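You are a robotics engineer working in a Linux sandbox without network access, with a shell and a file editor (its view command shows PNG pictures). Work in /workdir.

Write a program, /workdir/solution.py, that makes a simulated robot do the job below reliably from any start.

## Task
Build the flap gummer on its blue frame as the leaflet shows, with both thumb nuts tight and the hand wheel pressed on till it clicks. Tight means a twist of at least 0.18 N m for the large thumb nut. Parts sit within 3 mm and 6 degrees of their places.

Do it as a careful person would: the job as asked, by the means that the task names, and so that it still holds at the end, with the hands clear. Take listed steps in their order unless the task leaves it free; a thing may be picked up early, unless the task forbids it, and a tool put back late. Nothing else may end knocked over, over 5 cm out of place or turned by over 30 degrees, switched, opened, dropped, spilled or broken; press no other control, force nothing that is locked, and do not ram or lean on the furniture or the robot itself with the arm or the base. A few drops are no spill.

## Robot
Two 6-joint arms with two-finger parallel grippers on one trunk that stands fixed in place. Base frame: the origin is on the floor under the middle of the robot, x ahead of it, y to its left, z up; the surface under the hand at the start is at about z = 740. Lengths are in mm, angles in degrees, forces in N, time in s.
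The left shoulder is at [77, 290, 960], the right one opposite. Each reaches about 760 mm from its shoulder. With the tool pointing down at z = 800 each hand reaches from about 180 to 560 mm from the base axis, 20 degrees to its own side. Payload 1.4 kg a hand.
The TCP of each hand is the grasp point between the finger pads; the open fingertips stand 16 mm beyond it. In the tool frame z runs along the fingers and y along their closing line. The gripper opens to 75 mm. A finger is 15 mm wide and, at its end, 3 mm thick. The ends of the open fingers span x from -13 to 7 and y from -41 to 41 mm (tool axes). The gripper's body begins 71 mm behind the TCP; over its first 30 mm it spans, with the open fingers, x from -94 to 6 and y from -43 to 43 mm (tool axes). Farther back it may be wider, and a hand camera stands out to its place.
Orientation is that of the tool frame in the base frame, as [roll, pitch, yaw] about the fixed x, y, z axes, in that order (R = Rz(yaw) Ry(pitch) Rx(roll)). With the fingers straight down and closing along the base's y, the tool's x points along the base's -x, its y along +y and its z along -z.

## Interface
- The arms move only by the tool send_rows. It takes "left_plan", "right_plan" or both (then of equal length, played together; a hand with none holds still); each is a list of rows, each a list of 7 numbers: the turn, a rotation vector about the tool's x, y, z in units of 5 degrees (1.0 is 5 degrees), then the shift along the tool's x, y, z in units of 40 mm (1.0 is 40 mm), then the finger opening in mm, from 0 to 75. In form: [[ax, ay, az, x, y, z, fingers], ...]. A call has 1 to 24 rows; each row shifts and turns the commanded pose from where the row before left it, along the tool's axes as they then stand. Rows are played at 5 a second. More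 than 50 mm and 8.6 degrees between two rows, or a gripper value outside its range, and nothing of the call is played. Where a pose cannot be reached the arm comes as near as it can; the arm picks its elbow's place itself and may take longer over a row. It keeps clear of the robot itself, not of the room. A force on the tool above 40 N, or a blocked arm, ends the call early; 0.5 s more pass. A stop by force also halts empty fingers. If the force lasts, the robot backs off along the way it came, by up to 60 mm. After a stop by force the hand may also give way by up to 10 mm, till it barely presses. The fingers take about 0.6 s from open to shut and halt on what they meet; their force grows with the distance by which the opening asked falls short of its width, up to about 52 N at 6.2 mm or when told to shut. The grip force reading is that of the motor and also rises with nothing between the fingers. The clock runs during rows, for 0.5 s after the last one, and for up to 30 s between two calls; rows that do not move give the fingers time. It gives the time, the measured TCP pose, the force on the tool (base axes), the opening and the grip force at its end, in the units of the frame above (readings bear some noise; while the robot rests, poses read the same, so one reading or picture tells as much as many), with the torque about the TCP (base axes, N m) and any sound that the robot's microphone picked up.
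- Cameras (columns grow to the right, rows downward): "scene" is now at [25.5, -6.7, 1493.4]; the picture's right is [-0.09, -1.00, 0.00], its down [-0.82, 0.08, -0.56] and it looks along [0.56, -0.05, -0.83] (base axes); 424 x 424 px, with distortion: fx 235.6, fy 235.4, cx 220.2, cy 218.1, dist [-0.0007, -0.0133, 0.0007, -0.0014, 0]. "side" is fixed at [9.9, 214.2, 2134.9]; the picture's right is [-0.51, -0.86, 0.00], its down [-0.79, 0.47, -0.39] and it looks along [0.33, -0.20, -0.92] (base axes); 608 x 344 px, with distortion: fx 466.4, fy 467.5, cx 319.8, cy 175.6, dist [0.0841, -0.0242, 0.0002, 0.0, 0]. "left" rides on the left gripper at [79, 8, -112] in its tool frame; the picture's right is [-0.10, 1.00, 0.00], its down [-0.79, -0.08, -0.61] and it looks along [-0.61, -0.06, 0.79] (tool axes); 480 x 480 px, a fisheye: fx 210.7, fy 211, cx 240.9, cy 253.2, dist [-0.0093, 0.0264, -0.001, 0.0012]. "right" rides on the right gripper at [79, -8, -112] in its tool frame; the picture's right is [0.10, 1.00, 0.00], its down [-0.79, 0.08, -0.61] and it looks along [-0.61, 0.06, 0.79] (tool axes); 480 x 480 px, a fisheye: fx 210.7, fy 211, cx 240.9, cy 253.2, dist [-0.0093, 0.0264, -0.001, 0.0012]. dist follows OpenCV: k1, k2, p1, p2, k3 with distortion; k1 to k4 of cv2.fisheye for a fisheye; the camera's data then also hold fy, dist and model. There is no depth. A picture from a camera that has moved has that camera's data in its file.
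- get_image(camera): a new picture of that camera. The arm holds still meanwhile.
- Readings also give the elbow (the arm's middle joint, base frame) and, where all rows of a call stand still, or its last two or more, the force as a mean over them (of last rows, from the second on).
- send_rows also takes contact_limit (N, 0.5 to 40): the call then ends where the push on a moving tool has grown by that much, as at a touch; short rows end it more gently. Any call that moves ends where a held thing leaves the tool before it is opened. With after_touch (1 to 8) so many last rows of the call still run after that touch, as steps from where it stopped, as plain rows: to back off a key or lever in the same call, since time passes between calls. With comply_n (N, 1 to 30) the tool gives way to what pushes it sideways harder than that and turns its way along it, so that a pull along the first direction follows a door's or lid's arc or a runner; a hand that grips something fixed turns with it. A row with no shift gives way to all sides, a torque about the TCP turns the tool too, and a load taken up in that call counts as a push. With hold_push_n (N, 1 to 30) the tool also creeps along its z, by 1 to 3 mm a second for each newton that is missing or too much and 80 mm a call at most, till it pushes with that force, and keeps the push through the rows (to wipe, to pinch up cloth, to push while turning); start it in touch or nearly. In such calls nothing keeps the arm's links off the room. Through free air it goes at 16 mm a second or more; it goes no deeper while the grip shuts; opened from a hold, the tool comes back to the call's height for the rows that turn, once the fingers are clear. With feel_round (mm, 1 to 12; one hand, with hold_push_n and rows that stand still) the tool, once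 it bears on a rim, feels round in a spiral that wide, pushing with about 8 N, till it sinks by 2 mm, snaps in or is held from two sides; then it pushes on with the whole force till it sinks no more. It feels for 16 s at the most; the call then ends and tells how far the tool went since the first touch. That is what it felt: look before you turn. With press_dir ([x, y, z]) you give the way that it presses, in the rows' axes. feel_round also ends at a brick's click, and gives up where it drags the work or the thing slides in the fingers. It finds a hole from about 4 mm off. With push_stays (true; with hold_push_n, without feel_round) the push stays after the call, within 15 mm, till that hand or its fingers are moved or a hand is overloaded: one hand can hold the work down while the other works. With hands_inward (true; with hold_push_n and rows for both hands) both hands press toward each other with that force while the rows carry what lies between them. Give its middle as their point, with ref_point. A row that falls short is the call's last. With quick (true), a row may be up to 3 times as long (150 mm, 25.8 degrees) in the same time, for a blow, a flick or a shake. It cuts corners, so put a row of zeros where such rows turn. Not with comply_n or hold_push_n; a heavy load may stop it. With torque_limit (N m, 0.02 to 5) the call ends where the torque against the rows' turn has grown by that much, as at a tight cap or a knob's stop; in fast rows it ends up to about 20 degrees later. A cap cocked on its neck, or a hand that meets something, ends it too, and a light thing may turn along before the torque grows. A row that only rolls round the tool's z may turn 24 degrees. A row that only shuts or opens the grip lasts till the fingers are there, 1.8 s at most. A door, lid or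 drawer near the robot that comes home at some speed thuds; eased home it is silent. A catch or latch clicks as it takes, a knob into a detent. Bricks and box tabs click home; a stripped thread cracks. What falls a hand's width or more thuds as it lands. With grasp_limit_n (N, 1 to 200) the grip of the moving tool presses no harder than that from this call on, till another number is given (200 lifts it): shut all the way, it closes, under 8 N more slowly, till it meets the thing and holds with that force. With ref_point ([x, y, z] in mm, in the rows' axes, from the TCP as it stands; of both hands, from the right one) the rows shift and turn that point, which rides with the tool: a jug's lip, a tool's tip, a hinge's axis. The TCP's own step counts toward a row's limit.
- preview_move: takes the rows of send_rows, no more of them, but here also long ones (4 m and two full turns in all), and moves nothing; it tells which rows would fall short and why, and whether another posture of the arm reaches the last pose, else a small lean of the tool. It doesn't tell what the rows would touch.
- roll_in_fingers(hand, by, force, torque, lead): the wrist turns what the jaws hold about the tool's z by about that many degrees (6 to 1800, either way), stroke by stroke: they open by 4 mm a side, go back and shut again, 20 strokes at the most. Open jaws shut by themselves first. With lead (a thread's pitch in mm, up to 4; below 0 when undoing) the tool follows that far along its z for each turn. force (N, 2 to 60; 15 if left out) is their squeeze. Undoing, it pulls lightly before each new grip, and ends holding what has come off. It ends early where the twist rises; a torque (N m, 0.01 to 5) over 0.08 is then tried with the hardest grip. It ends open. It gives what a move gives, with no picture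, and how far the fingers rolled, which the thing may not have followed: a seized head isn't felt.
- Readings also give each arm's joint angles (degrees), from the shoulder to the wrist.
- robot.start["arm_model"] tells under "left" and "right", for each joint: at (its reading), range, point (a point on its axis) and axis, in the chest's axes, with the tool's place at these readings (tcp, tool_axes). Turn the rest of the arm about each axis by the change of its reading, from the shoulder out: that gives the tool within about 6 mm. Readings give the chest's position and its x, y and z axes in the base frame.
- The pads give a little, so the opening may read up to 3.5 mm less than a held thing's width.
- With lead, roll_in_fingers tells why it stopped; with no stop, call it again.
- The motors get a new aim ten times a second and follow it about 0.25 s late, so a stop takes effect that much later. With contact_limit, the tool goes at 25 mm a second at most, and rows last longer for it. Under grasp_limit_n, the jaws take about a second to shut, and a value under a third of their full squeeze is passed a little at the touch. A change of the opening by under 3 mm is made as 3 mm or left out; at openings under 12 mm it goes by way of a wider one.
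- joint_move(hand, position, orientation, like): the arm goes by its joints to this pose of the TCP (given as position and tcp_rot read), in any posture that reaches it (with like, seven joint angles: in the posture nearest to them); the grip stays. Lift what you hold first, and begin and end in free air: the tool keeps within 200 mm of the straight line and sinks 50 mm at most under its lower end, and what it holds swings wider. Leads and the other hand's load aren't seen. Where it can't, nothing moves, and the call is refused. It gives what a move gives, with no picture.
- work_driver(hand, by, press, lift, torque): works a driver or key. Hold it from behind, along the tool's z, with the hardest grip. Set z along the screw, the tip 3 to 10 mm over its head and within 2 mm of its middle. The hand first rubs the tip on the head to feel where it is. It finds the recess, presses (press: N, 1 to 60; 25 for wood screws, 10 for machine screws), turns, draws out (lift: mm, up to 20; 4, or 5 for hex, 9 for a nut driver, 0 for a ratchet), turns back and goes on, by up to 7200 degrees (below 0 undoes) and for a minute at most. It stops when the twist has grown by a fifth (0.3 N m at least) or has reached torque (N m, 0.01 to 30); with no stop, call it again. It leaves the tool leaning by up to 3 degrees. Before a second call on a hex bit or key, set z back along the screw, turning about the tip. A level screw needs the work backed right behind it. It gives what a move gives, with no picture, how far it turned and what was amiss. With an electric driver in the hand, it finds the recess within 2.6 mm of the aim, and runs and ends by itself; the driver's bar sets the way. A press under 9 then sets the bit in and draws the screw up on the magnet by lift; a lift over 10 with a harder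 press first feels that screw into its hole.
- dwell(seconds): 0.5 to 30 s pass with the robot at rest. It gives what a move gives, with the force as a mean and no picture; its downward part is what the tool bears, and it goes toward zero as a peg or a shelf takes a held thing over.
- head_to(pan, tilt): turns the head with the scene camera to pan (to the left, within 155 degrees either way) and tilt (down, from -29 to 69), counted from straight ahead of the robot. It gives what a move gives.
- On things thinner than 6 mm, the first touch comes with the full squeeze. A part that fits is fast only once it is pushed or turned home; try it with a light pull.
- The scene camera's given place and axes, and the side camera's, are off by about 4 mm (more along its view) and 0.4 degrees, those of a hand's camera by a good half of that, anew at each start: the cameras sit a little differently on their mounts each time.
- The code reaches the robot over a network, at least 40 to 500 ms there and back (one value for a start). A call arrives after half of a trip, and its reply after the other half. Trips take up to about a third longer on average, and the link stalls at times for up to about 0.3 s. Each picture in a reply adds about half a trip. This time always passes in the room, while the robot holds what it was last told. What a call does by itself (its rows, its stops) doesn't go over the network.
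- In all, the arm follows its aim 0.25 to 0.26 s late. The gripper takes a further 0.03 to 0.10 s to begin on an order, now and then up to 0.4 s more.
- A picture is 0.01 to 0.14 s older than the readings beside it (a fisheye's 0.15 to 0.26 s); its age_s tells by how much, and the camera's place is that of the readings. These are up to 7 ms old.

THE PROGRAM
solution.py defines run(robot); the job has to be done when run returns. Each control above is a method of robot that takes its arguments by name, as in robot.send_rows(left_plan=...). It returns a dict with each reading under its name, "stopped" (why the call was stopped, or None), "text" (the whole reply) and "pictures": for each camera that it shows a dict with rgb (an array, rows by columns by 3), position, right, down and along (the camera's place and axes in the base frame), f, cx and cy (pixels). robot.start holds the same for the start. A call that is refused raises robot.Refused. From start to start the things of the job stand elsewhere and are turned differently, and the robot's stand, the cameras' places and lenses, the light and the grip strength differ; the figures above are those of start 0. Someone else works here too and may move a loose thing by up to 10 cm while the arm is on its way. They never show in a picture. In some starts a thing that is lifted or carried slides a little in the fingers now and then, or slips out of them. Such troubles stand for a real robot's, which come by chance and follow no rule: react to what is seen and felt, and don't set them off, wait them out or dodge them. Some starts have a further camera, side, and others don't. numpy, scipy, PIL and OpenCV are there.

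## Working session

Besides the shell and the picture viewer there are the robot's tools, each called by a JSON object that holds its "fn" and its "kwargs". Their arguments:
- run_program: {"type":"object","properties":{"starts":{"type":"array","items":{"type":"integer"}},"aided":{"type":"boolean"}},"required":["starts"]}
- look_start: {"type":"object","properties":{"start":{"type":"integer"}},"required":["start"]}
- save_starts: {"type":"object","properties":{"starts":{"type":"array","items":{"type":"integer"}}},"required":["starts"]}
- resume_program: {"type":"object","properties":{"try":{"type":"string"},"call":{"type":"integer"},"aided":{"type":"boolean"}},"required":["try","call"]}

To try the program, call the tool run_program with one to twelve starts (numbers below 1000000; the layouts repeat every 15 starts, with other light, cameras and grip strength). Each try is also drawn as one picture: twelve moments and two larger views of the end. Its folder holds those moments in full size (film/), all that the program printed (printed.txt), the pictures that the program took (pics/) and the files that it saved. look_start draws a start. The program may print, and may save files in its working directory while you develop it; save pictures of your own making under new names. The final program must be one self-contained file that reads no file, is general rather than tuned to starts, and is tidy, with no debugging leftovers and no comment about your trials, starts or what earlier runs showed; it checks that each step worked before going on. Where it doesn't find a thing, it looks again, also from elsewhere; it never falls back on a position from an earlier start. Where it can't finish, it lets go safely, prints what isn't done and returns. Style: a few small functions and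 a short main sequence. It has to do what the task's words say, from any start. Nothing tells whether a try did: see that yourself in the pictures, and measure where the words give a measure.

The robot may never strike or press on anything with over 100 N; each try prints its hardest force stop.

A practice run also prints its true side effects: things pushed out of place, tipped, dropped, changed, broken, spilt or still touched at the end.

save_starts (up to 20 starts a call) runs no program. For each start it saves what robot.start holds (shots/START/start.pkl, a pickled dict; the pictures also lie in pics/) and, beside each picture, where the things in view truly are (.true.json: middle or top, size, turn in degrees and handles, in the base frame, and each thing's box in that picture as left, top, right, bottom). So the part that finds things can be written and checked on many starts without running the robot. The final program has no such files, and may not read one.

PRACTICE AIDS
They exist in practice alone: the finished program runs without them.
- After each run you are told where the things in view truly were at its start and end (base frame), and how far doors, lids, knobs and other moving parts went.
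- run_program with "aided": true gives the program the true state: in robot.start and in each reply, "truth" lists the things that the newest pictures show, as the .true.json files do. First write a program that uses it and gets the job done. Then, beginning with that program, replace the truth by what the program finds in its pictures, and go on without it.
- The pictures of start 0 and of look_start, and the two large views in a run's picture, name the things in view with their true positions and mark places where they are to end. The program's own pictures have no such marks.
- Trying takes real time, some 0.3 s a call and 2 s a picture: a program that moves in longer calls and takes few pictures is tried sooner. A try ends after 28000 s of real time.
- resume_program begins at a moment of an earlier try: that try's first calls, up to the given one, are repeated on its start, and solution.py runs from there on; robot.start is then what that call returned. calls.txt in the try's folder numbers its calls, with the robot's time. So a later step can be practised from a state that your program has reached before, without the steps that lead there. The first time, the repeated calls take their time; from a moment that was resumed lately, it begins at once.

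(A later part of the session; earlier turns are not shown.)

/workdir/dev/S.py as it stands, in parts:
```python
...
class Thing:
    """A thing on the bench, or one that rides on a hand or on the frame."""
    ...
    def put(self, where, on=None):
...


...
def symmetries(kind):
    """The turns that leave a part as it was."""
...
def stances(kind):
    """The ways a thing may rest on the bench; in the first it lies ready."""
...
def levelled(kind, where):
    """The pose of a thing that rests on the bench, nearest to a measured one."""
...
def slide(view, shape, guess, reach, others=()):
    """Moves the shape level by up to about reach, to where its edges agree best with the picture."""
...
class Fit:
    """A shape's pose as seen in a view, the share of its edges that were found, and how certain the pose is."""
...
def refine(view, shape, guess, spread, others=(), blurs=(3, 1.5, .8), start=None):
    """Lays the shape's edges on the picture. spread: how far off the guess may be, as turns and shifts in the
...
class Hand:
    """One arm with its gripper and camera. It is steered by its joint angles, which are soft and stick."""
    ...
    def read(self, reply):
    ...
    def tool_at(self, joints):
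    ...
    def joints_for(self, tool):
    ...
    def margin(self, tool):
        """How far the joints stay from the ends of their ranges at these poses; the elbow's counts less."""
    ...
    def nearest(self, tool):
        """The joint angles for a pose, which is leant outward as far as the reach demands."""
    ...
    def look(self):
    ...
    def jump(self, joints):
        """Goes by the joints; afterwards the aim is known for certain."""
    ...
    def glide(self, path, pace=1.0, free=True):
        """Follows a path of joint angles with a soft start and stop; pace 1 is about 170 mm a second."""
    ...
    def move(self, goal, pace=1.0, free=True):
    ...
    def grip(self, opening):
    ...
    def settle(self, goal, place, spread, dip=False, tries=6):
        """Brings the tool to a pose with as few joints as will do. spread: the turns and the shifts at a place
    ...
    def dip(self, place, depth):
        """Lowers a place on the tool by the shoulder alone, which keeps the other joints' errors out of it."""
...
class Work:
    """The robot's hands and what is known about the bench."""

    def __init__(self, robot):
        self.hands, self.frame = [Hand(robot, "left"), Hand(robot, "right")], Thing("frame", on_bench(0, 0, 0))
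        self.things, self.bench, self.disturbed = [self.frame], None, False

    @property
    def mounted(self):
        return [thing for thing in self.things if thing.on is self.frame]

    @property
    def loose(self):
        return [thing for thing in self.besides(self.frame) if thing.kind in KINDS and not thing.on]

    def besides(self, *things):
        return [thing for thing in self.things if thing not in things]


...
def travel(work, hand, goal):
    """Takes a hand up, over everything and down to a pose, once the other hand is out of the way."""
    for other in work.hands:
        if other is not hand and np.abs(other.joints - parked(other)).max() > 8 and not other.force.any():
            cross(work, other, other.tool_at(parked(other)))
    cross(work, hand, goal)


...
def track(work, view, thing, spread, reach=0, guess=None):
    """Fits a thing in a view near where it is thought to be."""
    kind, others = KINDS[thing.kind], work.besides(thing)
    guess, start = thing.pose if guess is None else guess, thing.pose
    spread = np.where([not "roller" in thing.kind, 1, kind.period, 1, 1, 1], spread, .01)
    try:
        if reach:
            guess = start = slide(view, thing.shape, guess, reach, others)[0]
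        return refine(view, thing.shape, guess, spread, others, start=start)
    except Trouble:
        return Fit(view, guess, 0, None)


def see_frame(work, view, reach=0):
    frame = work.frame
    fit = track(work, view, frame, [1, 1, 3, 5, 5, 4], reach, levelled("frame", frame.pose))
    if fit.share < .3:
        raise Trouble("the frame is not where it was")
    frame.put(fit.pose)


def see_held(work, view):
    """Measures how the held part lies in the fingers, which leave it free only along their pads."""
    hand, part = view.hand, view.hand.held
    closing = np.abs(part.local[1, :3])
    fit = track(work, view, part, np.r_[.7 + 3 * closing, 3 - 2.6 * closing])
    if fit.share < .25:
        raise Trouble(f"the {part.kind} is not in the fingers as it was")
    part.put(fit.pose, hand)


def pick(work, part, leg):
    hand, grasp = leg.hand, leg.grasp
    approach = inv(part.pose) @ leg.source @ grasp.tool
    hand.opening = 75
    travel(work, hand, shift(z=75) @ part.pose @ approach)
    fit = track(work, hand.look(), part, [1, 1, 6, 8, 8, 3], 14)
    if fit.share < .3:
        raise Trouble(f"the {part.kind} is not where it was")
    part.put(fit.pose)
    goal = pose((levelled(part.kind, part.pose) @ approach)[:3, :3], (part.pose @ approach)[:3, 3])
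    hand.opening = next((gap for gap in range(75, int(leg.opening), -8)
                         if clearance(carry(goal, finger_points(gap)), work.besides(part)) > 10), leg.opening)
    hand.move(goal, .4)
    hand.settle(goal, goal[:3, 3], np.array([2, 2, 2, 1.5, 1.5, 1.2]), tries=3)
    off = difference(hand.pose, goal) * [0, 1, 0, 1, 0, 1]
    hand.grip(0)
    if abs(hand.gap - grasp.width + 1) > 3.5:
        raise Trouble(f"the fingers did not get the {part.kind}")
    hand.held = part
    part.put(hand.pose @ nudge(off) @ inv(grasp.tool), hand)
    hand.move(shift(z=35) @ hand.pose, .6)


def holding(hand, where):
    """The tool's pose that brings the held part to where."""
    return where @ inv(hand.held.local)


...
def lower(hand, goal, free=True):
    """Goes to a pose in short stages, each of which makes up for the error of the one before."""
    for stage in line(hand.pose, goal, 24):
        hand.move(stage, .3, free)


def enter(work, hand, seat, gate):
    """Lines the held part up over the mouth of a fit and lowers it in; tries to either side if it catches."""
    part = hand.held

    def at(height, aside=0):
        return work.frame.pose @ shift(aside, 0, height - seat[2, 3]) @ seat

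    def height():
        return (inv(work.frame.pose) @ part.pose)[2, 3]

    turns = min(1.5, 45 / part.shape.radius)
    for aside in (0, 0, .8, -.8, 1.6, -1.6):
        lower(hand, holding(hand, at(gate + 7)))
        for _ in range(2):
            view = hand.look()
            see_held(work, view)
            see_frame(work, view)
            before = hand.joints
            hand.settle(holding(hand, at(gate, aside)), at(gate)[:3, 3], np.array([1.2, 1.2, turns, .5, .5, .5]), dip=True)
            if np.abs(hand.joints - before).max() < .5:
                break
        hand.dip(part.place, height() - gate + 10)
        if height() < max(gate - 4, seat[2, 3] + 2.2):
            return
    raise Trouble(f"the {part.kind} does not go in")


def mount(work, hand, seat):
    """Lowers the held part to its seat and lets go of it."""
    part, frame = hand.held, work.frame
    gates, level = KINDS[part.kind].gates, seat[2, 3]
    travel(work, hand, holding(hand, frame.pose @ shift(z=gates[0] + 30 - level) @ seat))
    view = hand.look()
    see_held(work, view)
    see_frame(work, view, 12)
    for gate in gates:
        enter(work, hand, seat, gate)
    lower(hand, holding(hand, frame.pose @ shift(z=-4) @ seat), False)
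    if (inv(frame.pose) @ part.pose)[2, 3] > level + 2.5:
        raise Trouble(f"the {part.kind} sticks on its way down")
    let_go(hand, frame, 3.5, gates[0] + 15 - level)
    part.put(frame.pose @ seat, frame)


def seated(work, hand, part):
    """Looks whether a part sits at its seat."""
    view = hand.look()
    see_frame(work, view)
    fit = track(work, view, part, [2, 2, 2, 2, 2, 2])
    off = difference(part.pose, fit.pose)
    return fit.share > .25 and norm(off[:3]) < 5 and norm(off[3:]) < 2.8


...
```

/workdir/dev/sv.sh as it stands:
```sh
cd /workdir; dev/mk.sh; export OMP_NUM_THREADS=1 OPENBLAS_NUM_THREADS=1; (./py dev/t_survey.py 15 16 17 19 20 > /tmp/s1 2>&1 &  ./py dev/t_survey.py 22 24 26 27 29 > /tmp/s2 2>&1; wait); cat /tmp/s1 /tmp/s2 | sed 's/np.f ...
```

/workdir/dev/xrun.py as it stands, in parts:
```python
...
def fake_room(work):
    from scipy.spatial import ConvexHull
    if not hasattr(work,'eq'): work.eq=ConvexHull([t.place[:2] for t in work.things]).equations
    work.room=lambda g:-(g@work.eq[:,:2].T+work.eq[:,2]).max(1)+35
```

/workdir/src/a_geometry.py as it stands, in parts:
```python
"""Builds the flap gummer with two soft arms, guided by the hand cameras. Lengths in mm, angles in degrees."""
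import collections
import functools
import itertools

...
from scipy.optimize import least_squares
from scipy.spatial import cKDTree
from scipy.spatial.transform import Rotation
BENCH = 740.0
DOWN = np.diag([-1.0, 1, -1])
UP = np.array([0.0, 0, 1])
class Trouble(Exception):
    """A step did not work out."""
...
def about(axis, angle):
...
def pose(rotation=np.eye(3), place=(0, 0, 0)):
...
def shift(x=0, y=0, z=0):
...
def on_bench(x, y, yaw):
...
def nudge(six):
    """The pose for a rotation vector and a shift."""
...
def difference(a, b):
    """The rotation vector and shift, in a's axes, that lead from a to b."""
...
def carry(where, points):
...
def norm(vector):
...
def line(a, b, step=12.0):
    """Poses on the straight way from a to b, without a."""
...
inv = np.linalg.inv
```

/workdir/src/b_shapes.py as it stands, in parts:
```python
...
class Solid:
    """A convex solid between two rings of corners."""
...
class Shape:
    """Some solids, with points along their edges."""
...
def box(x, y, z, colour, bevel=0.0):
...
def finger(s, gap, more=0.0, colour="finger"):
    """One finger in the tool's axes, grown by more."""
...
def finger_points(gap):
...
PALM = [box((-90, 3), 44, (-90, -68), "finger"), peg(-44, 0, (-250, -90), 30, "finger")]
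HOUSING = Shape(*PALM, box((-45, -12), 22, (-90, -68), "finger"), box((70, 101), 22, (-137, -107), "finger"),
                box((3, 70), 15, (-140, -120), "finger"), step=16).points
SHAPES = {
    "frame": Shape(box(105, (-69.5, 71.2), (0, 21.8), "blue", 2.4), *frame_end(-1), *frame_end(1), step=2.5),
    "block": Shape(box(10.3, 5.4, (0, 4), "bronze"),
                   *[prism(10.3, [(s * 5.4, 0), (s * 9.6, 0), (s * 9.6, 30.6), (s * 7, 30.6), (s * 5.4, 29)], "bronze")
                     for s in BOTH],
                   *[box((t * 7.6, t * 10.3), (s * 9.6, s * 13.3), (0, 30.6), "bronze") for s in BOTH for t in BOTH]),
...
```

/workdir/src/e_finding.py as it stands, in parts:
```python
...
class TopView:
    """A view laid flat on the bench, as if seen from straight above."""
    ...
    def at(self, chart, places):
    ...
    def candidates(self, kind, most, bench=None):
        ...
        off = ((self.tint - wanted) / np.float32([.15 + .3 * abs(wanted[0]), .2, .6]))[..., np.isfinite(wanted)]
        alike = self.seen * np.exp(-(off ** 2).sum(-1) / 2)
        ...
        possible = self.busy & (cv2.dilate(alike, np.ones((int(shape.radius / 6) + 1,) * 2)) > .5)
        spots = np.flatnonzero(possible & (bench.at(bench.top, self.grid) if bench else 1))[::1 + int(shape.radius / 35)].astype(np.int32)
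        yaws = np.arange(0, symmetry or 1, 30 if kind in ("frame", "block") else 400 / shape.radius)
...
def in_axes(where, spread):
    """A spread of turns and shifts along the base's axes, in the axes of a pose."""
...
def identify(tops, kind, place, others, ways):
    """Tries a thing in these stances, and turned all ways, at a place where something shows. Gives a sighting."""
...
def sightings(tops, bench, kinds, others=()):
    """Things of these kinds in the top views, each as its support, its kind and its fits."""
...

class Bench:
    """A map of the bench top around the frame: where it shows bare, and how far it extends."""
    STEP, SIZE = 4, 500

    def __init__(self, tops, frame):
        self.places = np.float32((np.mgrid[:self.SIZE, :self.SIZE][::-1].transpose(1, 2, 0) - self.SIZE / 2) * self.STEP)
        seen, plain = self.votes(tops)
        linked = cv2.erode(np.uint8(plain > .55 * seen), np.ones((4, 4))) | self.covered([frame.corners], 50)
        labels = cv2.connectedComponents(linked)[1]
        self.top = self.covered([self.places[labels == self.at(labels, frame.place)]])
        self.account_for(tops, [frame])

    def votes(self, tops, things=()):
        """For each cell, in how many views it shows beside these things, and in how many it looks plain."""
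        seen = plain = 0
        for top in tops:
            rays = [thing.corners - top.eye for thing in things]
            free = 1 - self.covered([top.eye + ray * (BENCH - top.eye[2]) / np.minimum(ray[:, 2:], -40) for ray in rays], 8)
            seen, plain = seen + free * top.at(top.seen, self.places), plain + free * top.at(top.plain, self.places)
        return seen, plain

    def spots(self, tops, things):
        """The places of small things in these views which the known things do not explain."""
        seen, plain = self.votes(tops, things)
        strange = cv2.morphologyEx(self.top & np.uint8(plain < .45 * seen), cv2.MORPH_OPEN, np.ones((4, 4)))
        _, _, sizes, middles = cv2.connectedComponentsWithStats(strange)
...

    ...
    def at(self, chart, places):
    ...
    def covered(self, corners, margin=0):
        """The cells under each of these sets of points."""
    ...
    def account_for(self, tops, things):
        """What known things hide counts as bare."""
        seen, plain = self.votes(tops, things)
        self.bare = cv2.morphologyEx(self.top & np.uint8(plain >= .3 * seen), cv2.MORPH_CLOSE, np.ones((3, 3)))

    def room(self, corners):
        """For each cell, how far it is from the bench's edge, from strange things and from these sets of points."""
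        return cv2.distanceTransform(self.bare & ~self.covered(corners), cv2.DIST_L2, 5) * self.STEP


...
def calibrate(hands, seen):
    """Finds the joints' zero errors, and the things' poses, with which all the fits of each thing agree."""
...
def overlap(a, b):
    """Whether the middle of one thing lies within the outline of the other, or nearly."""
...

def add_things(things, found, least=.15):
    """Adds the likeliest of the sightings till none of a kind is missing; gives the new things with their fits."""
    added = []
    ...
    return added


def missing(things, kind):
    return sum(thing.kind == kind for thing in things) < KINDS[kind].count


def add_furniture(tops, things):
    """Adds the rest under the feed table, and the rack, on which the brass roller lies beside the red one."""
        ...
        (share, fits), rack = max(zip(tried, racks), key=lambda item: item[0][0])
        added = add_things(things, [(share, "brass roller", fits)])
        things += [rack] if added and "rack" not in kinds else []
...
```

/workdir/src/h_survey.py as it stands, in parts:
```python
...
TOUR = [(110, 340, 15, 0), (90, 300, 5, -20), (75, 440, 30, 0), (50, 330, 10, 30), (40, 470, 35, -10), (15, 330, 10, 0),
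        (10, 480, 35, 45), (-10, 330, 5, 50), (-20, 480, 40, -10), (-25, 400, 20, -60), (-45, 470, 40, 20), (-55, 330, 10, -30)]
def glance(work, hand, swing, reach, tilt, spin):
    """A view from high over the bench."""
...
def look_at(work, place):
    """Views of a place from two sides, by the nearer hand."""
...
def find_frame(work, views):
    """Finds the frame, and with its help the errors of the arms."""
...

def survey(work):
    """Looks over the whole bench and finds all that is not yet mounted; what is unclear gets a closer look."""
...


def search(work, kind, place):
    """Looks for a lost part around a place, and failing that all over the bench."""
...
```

View /workdir/v/a.png

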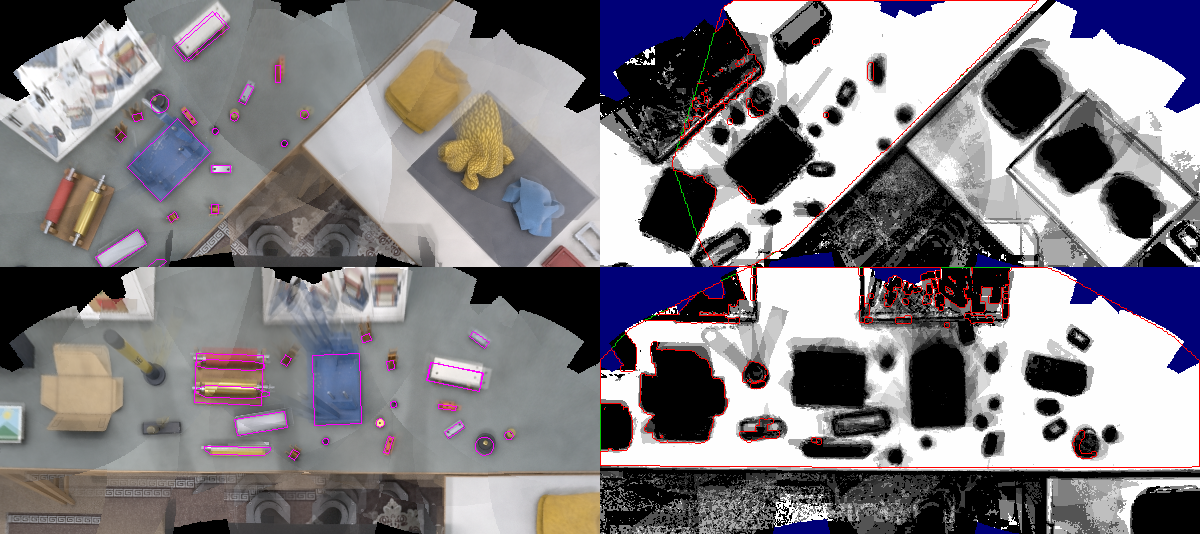

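```bash
cd /workdir; python3 - <<'E'
p='src/e_finding.py';s=open(p).read()
a=s.index('class Bench:');b=s.index('    def votes(')
s=s[:a]+'''class Bench:
    """A map of the bench: what lies behind its front edge, and where its top shows bare."""
    STEP, SIZE = 4, 500

    def __init__(self, tops, frame):
        self.places = np.float32((np.mgrid[:self.SIZE, :self.SIZE][::-1].transpose(1, 2, 0) - self.SIZE / 2) * self.STEP)
        seen, plain = self.votes(tops)
        hull = ConvexHull(self.places[self.joined(plain > .55 * seen, frame)])
        lengths = norm(np.diff(hull.points[hull.simplices], axis=1))[:, 0]
        front = hull.equations[(lengths * hull.equations[:, 2].clip(-1, 1)).argmax()]
        self.top = self.places @ front[:2] + front[2] < 0
        self.bare = self.top & (plain > .3 * seen)

    def joined(self, chart, frame):
        """The part of a chart that hangs together with the frame's place."""
        labels = cv2.connectedComponents(cv2.erode(np.uint8(chart), np.ones((3, 3))) | self.covered([frame.corners], 50))[1]
        return labels == self.at(labels, frame.place)

'''+s[b:]
s=s.replace("cv2.morphologyEx(self.top & np.uint8(plain < .45 * seen)","cv2.morphologyEx(np.uint8(self.top & (plain < .45 * seen))")
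s=s.replace('''        self.bare = cv2.morphologyEx(self.top & np.uint8(plain >= .3 * seen), cv2.MORPH_CLOSE, np.ones((3, 3)))
''','''        bare = (plain > .3 * seen) | self.covered([thing.corners for thing in things], 16) | (seen == 0) & (norm(self.places) < 750)
        self.bare = self.top & self.joined(cv2.morphologyEx(bare, cv2.MORPH_CLOSE, np.ones((2, 2))), things[0])
''').replace('''        """What known things hide counts as bare."""''','''        """What the known things cover or hide counts as bare."""''')
s=s.replace("self.bare & ~self.covered(corners)","np.uint8(self.bare > self.covered(corners))")
s=s.replace("(bench.at(bench.top, self.grid) if bench else 1)","(bench.at(bench.top, self.grid) if bench else True)")
a=s.index('def add_things(');b=s.index('def missing(')
s=s[:a]+'''def newcomer(things, kind, fits):
    """The thing that these fits show, if one of its kind is missing and its place is not taken."""
    if fits and missing(things, kind):
        new = Thing(kind, levelled(kind, fits[0].pose))
        return None if any(overlap(new, thing) for thing in things if thing.kind in KINDS) else new


def add_things(things, found, least):
    """Adds the likeliest of the sightings; gives the new things with their fits."""
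    added = []
    for support, kind, fits in sorted(found, key=lambda item: -item[0]):
        if support > least and (new := newcomer(things, kind, fits)):
            things.append(new)
            added.append((new, fits))
    return added


'''+s[b:]
s=s.replace('[(share, "brass roller", fits)])','[(share, "brass roller", fits)], .15)')
open(p,'w').write(s)
p='src/a_geometry.py';s=open(p).read()
s=s.replace("import cKDTree","import ConvexHull")
open(p,'w').write(s)
p='src/h_survey.py';s=open(p).read()
a=s.index('def survey(');b=s.index('def search(')
s=s[:a]+'''def look_closer(work, tops, found):
    """Goes through the weak sightings and the unexplained spots for what is still missing."""
    things, ways = work.things, {kind: stances(kind)[:None if work.disturbed else 1] for kind in KINDS}
    found = found + [identify(tops, kind, place, things, ways[kind])
                     for kind in KINDS if missing(things, kind) for place in work.bench.spots(tops, things)]
    tried = []
    for support, kind, fits in sorted(found, key=lambda item: -item[0]):
        new = newcomer(things, kind, fits)
        if new and support > .12 and len(tried) < 10 and min(norm(hand.shoulder - new.place) for hand in work.hands) < 840:
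            tops += [TopView(view) for view in look_at(work, new.place)]
            tried.append(identify(tops, kind, new.place, things, ways[kind]))
            add_things(things, tried, .45)
    add_things(things, tried, .3)


def survey(work):
    """Looks over the whole bench and finds all that is not yet mounted."""
    views = []
    for hand in work.hands:
        hand.opening = 75
        views += [glance(work, hand, swing * hand.side, reach, tilt, spin * hand.side) for swing, reach, tilt, spin in TOUR]
    seen, tops = find_frame(work, views), [TopView(view) for view in views]
    work.things, work.bench = work.besides(*work.loose), Bench(tops, work.frame)
    things = work.things
    found = sightings(tops, work.bench, [kind for kind in KINDS if missing(things, kind) and kind != "brass roller"], things)
    calibrate(work.hands, seen + add_things(things, found, .45) + add_furniture(tops, things))
    work.bench.account_for(tops, things)
    look_closer(work, tops, found)
    add_furniture(tops, things)
    work.bench.account_for(tops, things)


'''+s[b:]
open(p,'w').write(s)
E
sed -i 's/ids.append(f.{r\[1\]} {r\[0\]:.2f}.)/ids.append(f"{r[1][:4]} {r[0]:.2f}"[:-5]+f"{r[0]*100:.0f}")/' dev/t_survey.py; (time bash dev/sv.sh) > /tmp/sv.txt 2>&1 &
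sleep 1; echo started
```

```text
started
```

```bash
cd /workdir; cat > src/f_planning.py <<'E'


# ---------------------------------------------------------------- planning

Grasp = collections.namedtuple("Grasp", "tool width cost")
Leg = collections.namedtuple("Leg", "hand grasp opening source target")
PAD = shift(2, 0, -9)
UPRIGHT_REACH = 436


def clearance(points, things):
    """How far each set of points keeps from the things and the robot's mount, which count as solid down to the bench."""
    gaps = np.full(points.shape[:-1], 25.0)
    for thing in [*things, Thing("mount", on_bench(0, 0, 0))]:
        shape, where, corners = thing.shape, thing.pose, thing.corners
        near = ((points > corners.min(0) - [25, 25, 200]) & (points < corners.max(0) + 25)).all(-1)
        if near.any():
            normals = shape.normals @ where[:3, :3].T
            offsets = shape.offsets + normals @ where[:3, 3] + 1e3 * (normals[:, 2] < -.3)
            outside = points[near].astype(np.float32) @ normals.T.astype(np.float32) - offsets.astype(np.float32)
            gaps[near] = np.minimum(gaps[near], np.maximum.reduceat(outside, shape.first, 1).min(1))
    return gaps.min(-1)


@functools.lru_cache
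def grasps(kind):
    """The ways to hold a part, with the tool's pose in the part's axes. Those at 45 degrees also suit a fallen part."""
    found, tip, size = [], finger(1, 0)[0].corners, SHAPES[kind].high
    flips = (0, 180) if KINDS[kind].period == 360 else (0,)
    tilts = (*range(-50, 51, 10), -45, 45, 53, 56, 59, *([-135, 135] if kind == "block" else []))
    for axis, width, height, lowest, reach in KINDS[kind].grips:
        half, usual = size[int(axis == "x")], axis == KINDS[kind].grips[0][0]
        for flip, tilt in itertools.product(flips, tilts):
            offs = {-reach: 5, reach: 5, 0: 0} | ({3 - half: 12} if tilt >= 50 and "roller" not in kind else {})
            for off, cost in offs.items():
                tool = pose(about("y", -tilt) @ DOWN, (off, 0, height)) @ PAD
                x, _, z = carry(tool, tip).T
                beyond = max(0, (x * np.sign(tilt)).max() - half + .5) * np.sign(tilt) * (tilt % 90 == 45)
                raised = max(0, lowest - z.min()) if abs(tilt) < 90 else min(0, size[2] - .5 - z.max())
                found.append(Grasp(pose(about("z", flip + 90 * (axis == "x"))) @ shift(-beyond, 0, raised) @ tool,
                                   width, cost + 3 * (not usual)))
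    return found


def strain(hand, tools, rise, steepest=62):
    """How awkward it is for an arm to take these poses and to rise straight up from them."""
    tilts = np.degrees(np.arccos(-tools[..., 2, 2].clip(-1, 1)))
    costs, able = np.full(tilts.shape, np.inf), tilts < steepest
    margins = np.minimum(hand.margin(tools[able]), hand.margin(shift(z=rise) @ tools[able]))
    costs[able] = np.where(margins > 1.5, 8 * np.exp(-np.abs(margins) / 8), np.inf)
    return costs + (tilts / 40) ** 2


def crowding(hand, tool, gap, things, least):
    """How near the hand comes to the things and the bench at this pose, as a cost."""
    hull = hand.hull(hand.joints_for(tool), gap)
    heights = hull[:, 2] - BENCH
    room = min(clearance(hull, things), np.where(norm(hull - tool[:3, 3]) < 60, 10 * heights + 20, heights - 1).min())
    return 5 * np.exp(-room / 3) if room > least else np.inf


class Station:
    """Places at which a part may rest, with what it costs to have each hand and grasp there. The fingers open by
    play on each side; at a place that is askew, they turn the part by that much as they shut."""

    def __init__(self, hands, kind, places, things, rise=30, play=8, least=2, askew=0, steepest=62):
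        self.hands, self.grasps, self.things, self.least = hands, grasps(kind), things, least
        self.poses = np.reshape(places, (-1, 1, 4, 4)) @ symmetries(kind)
        self.tools = self.poses[:, :, None] @ np.array([grasp.tool for grasp in self.grasps])
        askew = np.radians(np.abs(askew) + np.zeros(len(self.poses)))[:, None]
        widths = [grasp.width for grasp in self.grasps] / np.cos(askew) + 15 * np.tan(askew)
        self.openings = np.minimum(widths + 2 * play, 75)
        extra = np.where(widths < 68, 25 * askew, np.inf)[:, None]
        self.costs = np.array([strain(hand, self.tools, rise, steepest) + extra for hand in hands])
        self.checked = np.zeros(self.costs.shape, bool)

    def best(self):
        """The cost for each place and each pair of hand and grasp."""
        return np.hstack(self.costs.min(2))

    def check(self, place, pair):
        """Gives the part's best pose for this pair, and whether its cost already included the crowding."""
        side, grasp = divmod(pair, len(self.grasps))
        at = side, place, self.costs[side, place, :, grasp].argmin(), grasp
        known, self.checked[at] = self.checked[at], True
        if not known:
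            self.costs[at] += crowding(self.hands[side], self.tools[at[1:]], self.openings[place, grasp], self.things, self.least)
        return self.poses[at[1:3]], known


def route(*stations):
    """The cheapest way of a part through these stations, as its cost and its legs."""
    hands, ways = stations[0].hands, stations[0].grasps
    price = np.tile([grasp.cost for grasp in ways], len(hands)) + 8
    for _ in range(800):
        totals, choices = np.zeros(1), []
        for here, there in zip(stations, stations[1:]):
            holding = totals[:, None] + here.best() + price
            arriving = holding.min(0) + there.best()
            totals = arriving.min(1)
            choices.insert(0, (here, there, holding.argmin(0), arriving.argmin(1)))
        if not np.isfinite(totals.min()):
            break
        place, legs, sure = totals.argmin(), [], True
        for here, there, origins, pairs in choices:
            pair, (side, grasp) = pairs[place], divmod(pairs[place], len(ways))
            (target, a), (source, b) = there.check(place, pair), here.check(origins[pair], pair)
            place, sure = origins[pair], sure and a and b
            legs.insert(0, Leg(hands[side], ways[grasp], here.openings[place, grasp], source, target))
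        if sure:
            return totals.min(), legs
    return np.inf, []


def start_station(work, part):
    askew = [0] if "roller" in part.kind or not KINDS[part.kind].period else [0, -15, 15, -30, 30, -42, 42]
    places = pose(about("z", askew) @ part.pose[:3, :3], part.place)
    return Station(work.hands, part.kind, places, work.besides(part), askew=askew)


def seat_station(work, kind, where, things):
    """A part's seat; a nut needs a hand that stands upright over it and can turn all round."""
    rise = max(KINDS[kind].gates, default=0) + 12 + BENCH - where[..., 2, 3].max()
    station = Station(work.hands, kind, where, things, max(rise, 25), 3, -2, steepest=5 if kind == "nut" else 62)
    for hand, costs in zip(work.hands, station.costs):
        costs += np.inf if kind == "nut" and norm((where[:3, 3] - hand.shoulder)[:2]) > UPRIGHT_REACH + 20 else 0
    return station


def free_station(work, part, ways):
    """Free places on the bench at which a part may be set down in these stances."""
    bench, shape, places = work.bench, part.shape, []
    room = bench.room([*work.reserved, *(thing.corners for thing in work.besides(part))])
    reach = np.min([norm(bench.places - hand.shoulder[:2]) for hand in work.hands], 0)
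    merit = np.where(room > 20 + shape.high[:2].min(), np.minimum(room - shape.radius, 45) - np.abs(reach - 390) / 6, -np.inf)
    while len(places) < 36 and merit.max() > -150:
        places.append(bench.places.reshape(-1, 2)[merit.argmax()])
        merit[norm(bench.places - places[-1]) < 50] = -np.inf
    poses = [on_bench(*place, yaw) @ shift(z=-carry(way, shape.corners)[:, 2].min()) @ way
             for place in places for way in ways for yaw in range(0, KINDS[part.kind].period or 1, 30)]
    poses = [where for where in poses if bench.at(room, carry(where, shape.points[::5])).min() > 20]
    return Station(work.hands, part.kind, poses or [on_bench(2000, 0, 0)], work.besides(part))


def plan(work, part, goal, direct=True):
    """The cost and the legs that take a part to its goal, straight or by way of free places."""
    source = start_station(work, part)
    routes = [route(source, goal) if direct else (np.inf, [])]
    if routes[0][0] > 21 and "roller" not in part.kind:
        upright = free_station(work, part, stances(part.kind)[:1])
        first = free_station(work, part, stances(part.kind)[1:3]) if part.pose[2, 2] < -.5 else upright
        routes += [route(source, first, goal)]
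        routes += [route(source, first, upright, goal)] if routes[1][0] > 36 else []
    return min(routes, key=lambda item: item[0])
E
python3 - <<'E'
p='src/b_shapes.py';s=open(p).read()
a=s.index('HOUSING = ');b=s.index('SHAPES = {')
s=s[:a]+'''CAMERA = Solid(*[[(x, y, z) for x, z in ((90, -102), (106, -124), (84, -141), (67, -120))] for y in (-22, 22)], "finger")
HOUSING = Shape(*PALM, CAMERA, box((-45, -12), 22, (-90, -68), "finger"), box((3, 70), 15, (-140, -120), "finger"), step=16).points
'''+s[b:]
open(p,'w').write(s)
E
cat > src/g_handling.py <<'E'


# ---------------------------------------------------------------- handling parts

class Work:
    """The robot's hands and what is known about the bench."""

    def __init__(self, robot):
        self.hands, self.frame = [Hand(robot, "left"), Hand(robot, "right")], Thing("frame", on_bench(0, 0, 0))
        self.things, self.bench, self.reserved, self.disturbed = [self.frame], None, [], False

    @property
    def mounted(self):
        return [thing for thing in self.things if thing.on is self.frame]

    @property
    def loose(self):
        return [thing for thing in self.besides(self.frame) if thing.kind in KINDS and not thing.on]

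    def besides(self, *things):
        return [thing for thing in self.things if thing not in things]

    def in_frame(self, part):
        return (inv(self.frame.pose) @ part.pose)[:3, 3]


def lifted(tool, height):
    return shift(z=height - tool[2, 3]) @ tool


def park(work, hand):
    joints = np.array([60 * hand.side, -25, 15, -10, 0, 0.0])
    if np.abs(hand.joints - joints).max() > 8:
        cross(work, hand, hand.tool_at(joints))


def travel(work, hand, goal):
    """Takes a hand up, over everything and down to a pose, once the other hand is out of the way."""
    park(work, work.hands[hand.side > 0])
    cross(work, hand, goal)


def cross(work, hand, goal):
    start, load = hand.pose, carry(hand.held.local, hand.held.shape.points[::9]) if hand.held else np.zeros((1, 3))
    for height in max(start[2, 3], goal[2, 3]) + np.arange(0, 260, 20):
        over = np.linspace(*(hand.nearest(lifted(tool, height)) for tool in (start, goal)), 24)
        points = np.hstack([hand.hull(over, max(hand.gap, hand.opening)), carry(hand.tool_at(over), load)])
        low, inner = points[points[..., 2] < BENCH + 150], hand.tool_at(over)[:, :2, 3]
        midway = (norm(low[:, :2] - inner[0]) > 130) & (norm(low[:, :2] - inner[-1]) > 130)
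        if (clearance(points, work.besides(hand.held)).min() > 18 and points[..., 2].min() > BENCH + 50
                and not (work.bench and work.bench.at(work.bench.strange, low[midway]).any())):
            break
    hand.glide([*hand.way(start, lifted(start, height)), *over, *hand.way(lifted(goal, height), goal)])
    hand.jump(hand.aim)


def track(work, view, thing, spread, reach=0, guess=None):
    """Fits a thing in a view near where it is thought to be."""
    kind, others = KINDS[thing.kind], work.besides(thing)
    guess, start = thing.pose if guess is None else guess, thing.pose
    spread = np.where(["roller" not in thing.kind, 1, kind.period, 1, 1, 1], spread, .01)
    try:
        if reach:
            guess = start = slide(view, thing.shape, guess, reach, others)[0]
        return refine(view, thing.shape, guess, spread, others, start=start)
    except Trouble:
        return Fit(view, guess, 0, None)


def see_frame(work, view, reach=0):
    frame = work.frame
    guess, fits = levelled("frame", frame.pose), []
    for wider, yaw in ((reach, 0), (10, 0), (25, 0), (25, -5), (25, 5)):
        fits.append(track(work, view, frame, [1, 1, 3, 5, 5, 4], wider, guess @ pose(about("z", yaw))))
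        if fits[-1].share > .38:
            break
    fit = max(fits, key=lambda fit: fit.share)
    if fit.share < .27:
        raise Trouble("the frame is not where it was")
    frame.put(fit.pose)


def see_held(work, view):
    """Measures how the held part lies in the fingers, which leave it free only along their pads."""
    hand, part = view.hand, view.hand.held
    closing, start, fits = np.abs(part.local[1, :3]), part.local, []
    for tilt, x, z in ((0, 0, 0), (0, -5, 0), (0, 5, 0), (0, 0, 5), (-12, 0, 0), (12, 0, 0)):
        part.local = inv(PAD) @ pose(about("y", tilt), (x, 0, z)) @ PAD @ start
        fits.append(track(work, view, part, np.r_[.7 + 3 * closing, 3 - 2.6 * closing]))
        if fits[0].share > .48:
            break
    fit = max(fits, key=lambda fit: fit.share + .04 * (fit is fits[0]))
    part.put(fit.pose, hand)
    if fit.share < .25:
        part.local = start
        raise Trouble(f"the {part.kind} is not in the fingers as it was")


def see_lying(work, hand, part, reach):
    """Measures where a part lies, and which way round."""
    view, flips = hand.look(), (0, 180) if KINDS[part.kind].period == 360 and reach > 9 else (0,)
    spread = in_axes(part.pose, [1, 1, 6, reach / 2 + 1, reach / 2 + 1, 2.5])
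    fit = max((track(work, view, part, spread, reach, pose(about("z", flip) @ part.pose[:3, :3], part.place)) for flip in flips),
              key=lambda fit: fit.share)
    if fit.share < .33:
        raise Trouble(f"the {part.kind} is not where it was")
    part.put(fit.pose)


def pick(work, part, leg):
    """Takes a part up, unless it turns out to lie so differently that a new plan is due."""
    hand, grasp, expected = leg.hand, leg.grasp, part.pose
    approach = inv(part.pose) @ leg.source @ grasp.tool

    def goal():
        return pose((levelled(part.kind, part.pose) @ approach)[:3, :3], (part.pose @ approach)[:3, 3])

    hand.opening = 75
    travel(work, hand, shift(z=75) @ goal())
    see_lying(work, hand, part, 20)
    off = difference(expected, part.pose)
    if norm(off[:3]) > 12 or norm(off[3:]) > 15 or hand.margin(goal()) < .5:
        part.put(levelled(part.kind, part.pose))
        return False
    hand.opening = next((gap for gap in range(min(75, round(grasp.width) + 36), int(leg.opening), -6)
                         if clearance(carry(goal(), finger_points(gap)), work.besides(part)) > 8), leg.opening)
    hand.move(shift(z=part.corners[:, 2].max() + 22 - goal()[2, 3]) @ goal(), .6)
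    see_lying(work, hand, part, 0)
    hand.move(goal(), .3)
    hand.settle(goal(), goal()[:3, 3], np.array([2, 2, 2, 1.5, 1.5, 1.2]), tries=3)
    off = difference(hand.pose, goal()) * [0, 1, 0, 1, 0, 1]
    hand.grip(0)
    if abs(hand.gap - grasp.width + 1) > 3.5:
        raise Trouble(f"the fingers did not get the {part.kind}")
    hand.held = part
    part.put(hand.pose @ nudge(off) @ inv(grasp.tool), hand)
    hand.move(shift(z=35) @ hand.pose, .6)
    return True


def holding(hand, where):
    """The tool's pose that brings the held part to where."""
    return where @ inv(hand.held.local)


def let_go(hand, on=None, play=5, away=40 * UP):
    part, hand.held = hand.held, None
    part.put(part.pose, on)
    hand.grip(min(75, hand.gap + 2 * play))
    hand.move(shift(*away) @ hand.pose, .5, False)


def lower(hand, goal, free=True):
    """Goes to a pose in short stages, each of which makes up for the error of the one before."""
    for stage in line(hand.pose, goal, 24):
        hand.move(stage, .3, free)


def set_down(work, hand, where):
    part = hand.held
    travel(work, hand, holding(hand, shift(z=30) @ where))
    with contextlib.suppress(Trouble):
        see_held(work, hand.look())
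    lower(hand, holding(hand, shift(z=8) @ where))
    hand.move(holding(hand, shift(z=-3) @ where), .2, False)
    let_go(hand, play=8)
    part.put(levelled(part.kind, part.pose))


def line_up(work, hand, where, dip):
    """Brings the held part to a pose in the frame's axes, by what the camera sees of both."""
    turns = min(1.5, 45 / hand.held.shape.radius)
    for _ in range(2):
        view, before = hand.look(), hand.joints
        see_held(work, view)
        see_frame(work, view)
        goal = work.frame.pose @ where
        hand.settle(holding(hand, goal), goal[:3, 3], np.array([1.2, 1.2, turns, .6, .6, .6]), dip, 4)
        if np.abs(hand.joints - before).max() < .7:
            break


def enter(work, hand, seat, gate, depth=4):
    """Lines the held part up over the mouth of a fit and lowers it in; tries to either side if it catches."""
    part, mouth = hand.held, shift(z=gate - seat[2, 3]) @ seat
    for x, y in ((0, 0), (0, 0), (.9, 0), (-.9, 0), (0, 1.3), (0, -1.3), (1.7, 0), (-1.7, 0)):
        lower(hand, holding(hand, work.frame.pose @ shift(z=7) @ mouth))
        line_up(work, hand, shift(x, y) @ mouth, True)
        hand.dip(part.place, work.in_frame(part)[2] - gate + 10)
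        if work.in_frame(part)[2] < max(gate - depth, seat[2, 3] + 2.5):
            return
    raise Trouble(f"the {part.kind} does not go in")


def arrive(work, hand, where):
    """Brings the held part to a pose in the frame's axes, from afar."""
    travel(work, hand, holding(hand, work.frame.pose @ where))
    view = hand.look()
    see_held(work, view)
    see_frame(work, view, 12)


def mount(work, hand, seat):
    """Lowers the held part to its seat and lets go of it."""
    part, frame = hand.held, work.frame
    gates, level = KINDS[part.kind].gates, seat[2, 3]
    arrive(work, hand, shift(z=gates[0] + 30 - level) @ seat)
    for gate in gates:
        enter(work, hand, seat, gate)
    for _ in range(3):
        lower(hand, holding(hand, frame.pose @ shift(z=-5) @ seat), False)
        if work.in_frame(part)[2] < level + 2.5:
            return let_go(hand, frame, 3.5, (gates[0] + 15 - level) * UP)
        line_up(work, hand, shift(z=work.in_frame(part)[2] + 1 - level) @ seat, False)
    raise Trouble(f"the {part.kind} sticks on its way down")


def seated(work, hand, part, seat):
    """Looks whether a part sits at its seat."""
    part.put(work.frame.pose @ seat, work.frame)
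    view = hand.look()
    see_frame(work, view)
    fit = track(work, view, part, [2, 2, 2, 2, 2, 2])
    off = difference(part.pose, fit.pose)
    return fit.share > .22 and norm(off[:3]) < 6 and norm(off[3:]) < 6
E
python3 - <<'E'
p='src/a_geometry.py';s=open(p).read()
s=s.replace("import collections\n","import collections\nimport contextlib\n")
open(p,'w').write(s)
p='src/e_finding.py';s=open(p).read()
s=s.replace('''        self.bare = self.top & (plain > .3 * seen)
''','''        self.bare, self.strange = self.top & (plain > .3 * seen), self.top
''').replace('''np.ones((2, 2))), things[0])
''','''np.ones((3, 3))), things[0])
        self.strange = cv2.dilate(cv2.erode(np.uint8(self.top > self.bare), np.ones((8, 8))), np.ones((20, 20)))
''')
open(p,'w').write(s)
E
cat /tmp/sv.txt
```

```text
start 15 59s 21 [] [ 482. -110.] [703.   0.] [669. 596.] [669. 596.] [668. 596.] [783.  65.] [800.  52.] [474. 599.] [492. 981.] ['bloc14', 'bloc20', 'bloc17', 'bloc66', 'bloc19', 'bloc15', 'bloc23', 'bloc7', 'bloc14', 'bloc26', 'bloc28', 'bloc0', 'bloc28', 'bloc12', 'bloc66', 'bloc39', 'bloc27', 'bloc27', 'bloc27', 'bloc18', 'bloc13', 'bloc14', 'bloc12']
   err max [4. 2.]
start 16 32s 21 [] []
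   err max [9. 4.]
start 17 40s 21 [] [ 696. -549.] ['cap56', 'cap56', 'cap38', 'cap24', 'cap13', 'cap19', 'cap31', 'cap11', 'cap14', 'cap21', 'cap25', 'cap20', 'cap34', 'cap27', 'cap56']
   err max [14.  8.]
start 19 58s 21 [] [747. 127.] ['trou20', 'trou19', 'trou27', 'trou0', 'trou22', 'trou14', 'trou42', 'trou0', 'trou19', 'trou9', 'trou20', 'trou17', 'trou0', 'trou20', 'trou27', 'trou24', 'trou46']
   err max [9. 8.]
start 20 35s 21 [] []
   err max [7. 5.]
start 22 34s 21 [] []
   err max [19. 10.]
start 24 29s 21 [] []
   err max [7. 5.]
start 26 40s 21 [] [ 682. -538.] ['cap58', 'cap53', 'cap19', 'cap21', 'cap27', 'cap22', 'cap31', 'cap38', 'cap38', 'cap30', 'cap13', 'cap24', 'cap21', 'cap0', 'cap58']
   err max [4. 5.]
start 27 57s 21 [] [461. 328.] ['trou25', 'trou14', 'trou27', 'trou27', 'trou20', 'trou29', 'trou35', 'trou9', 'trou53', 'trou53', 'trou37', 'trou32', 'trou53', 'trou22', 'trou18', 'trou0', 'trou0', 'trou0', 'trou53']
   err max [3. 3.]
start 29 37s 21 [] []
   err max [8. 5.]

real	3m44.640s
user	6m55.829s
sys	0m3.085s
```

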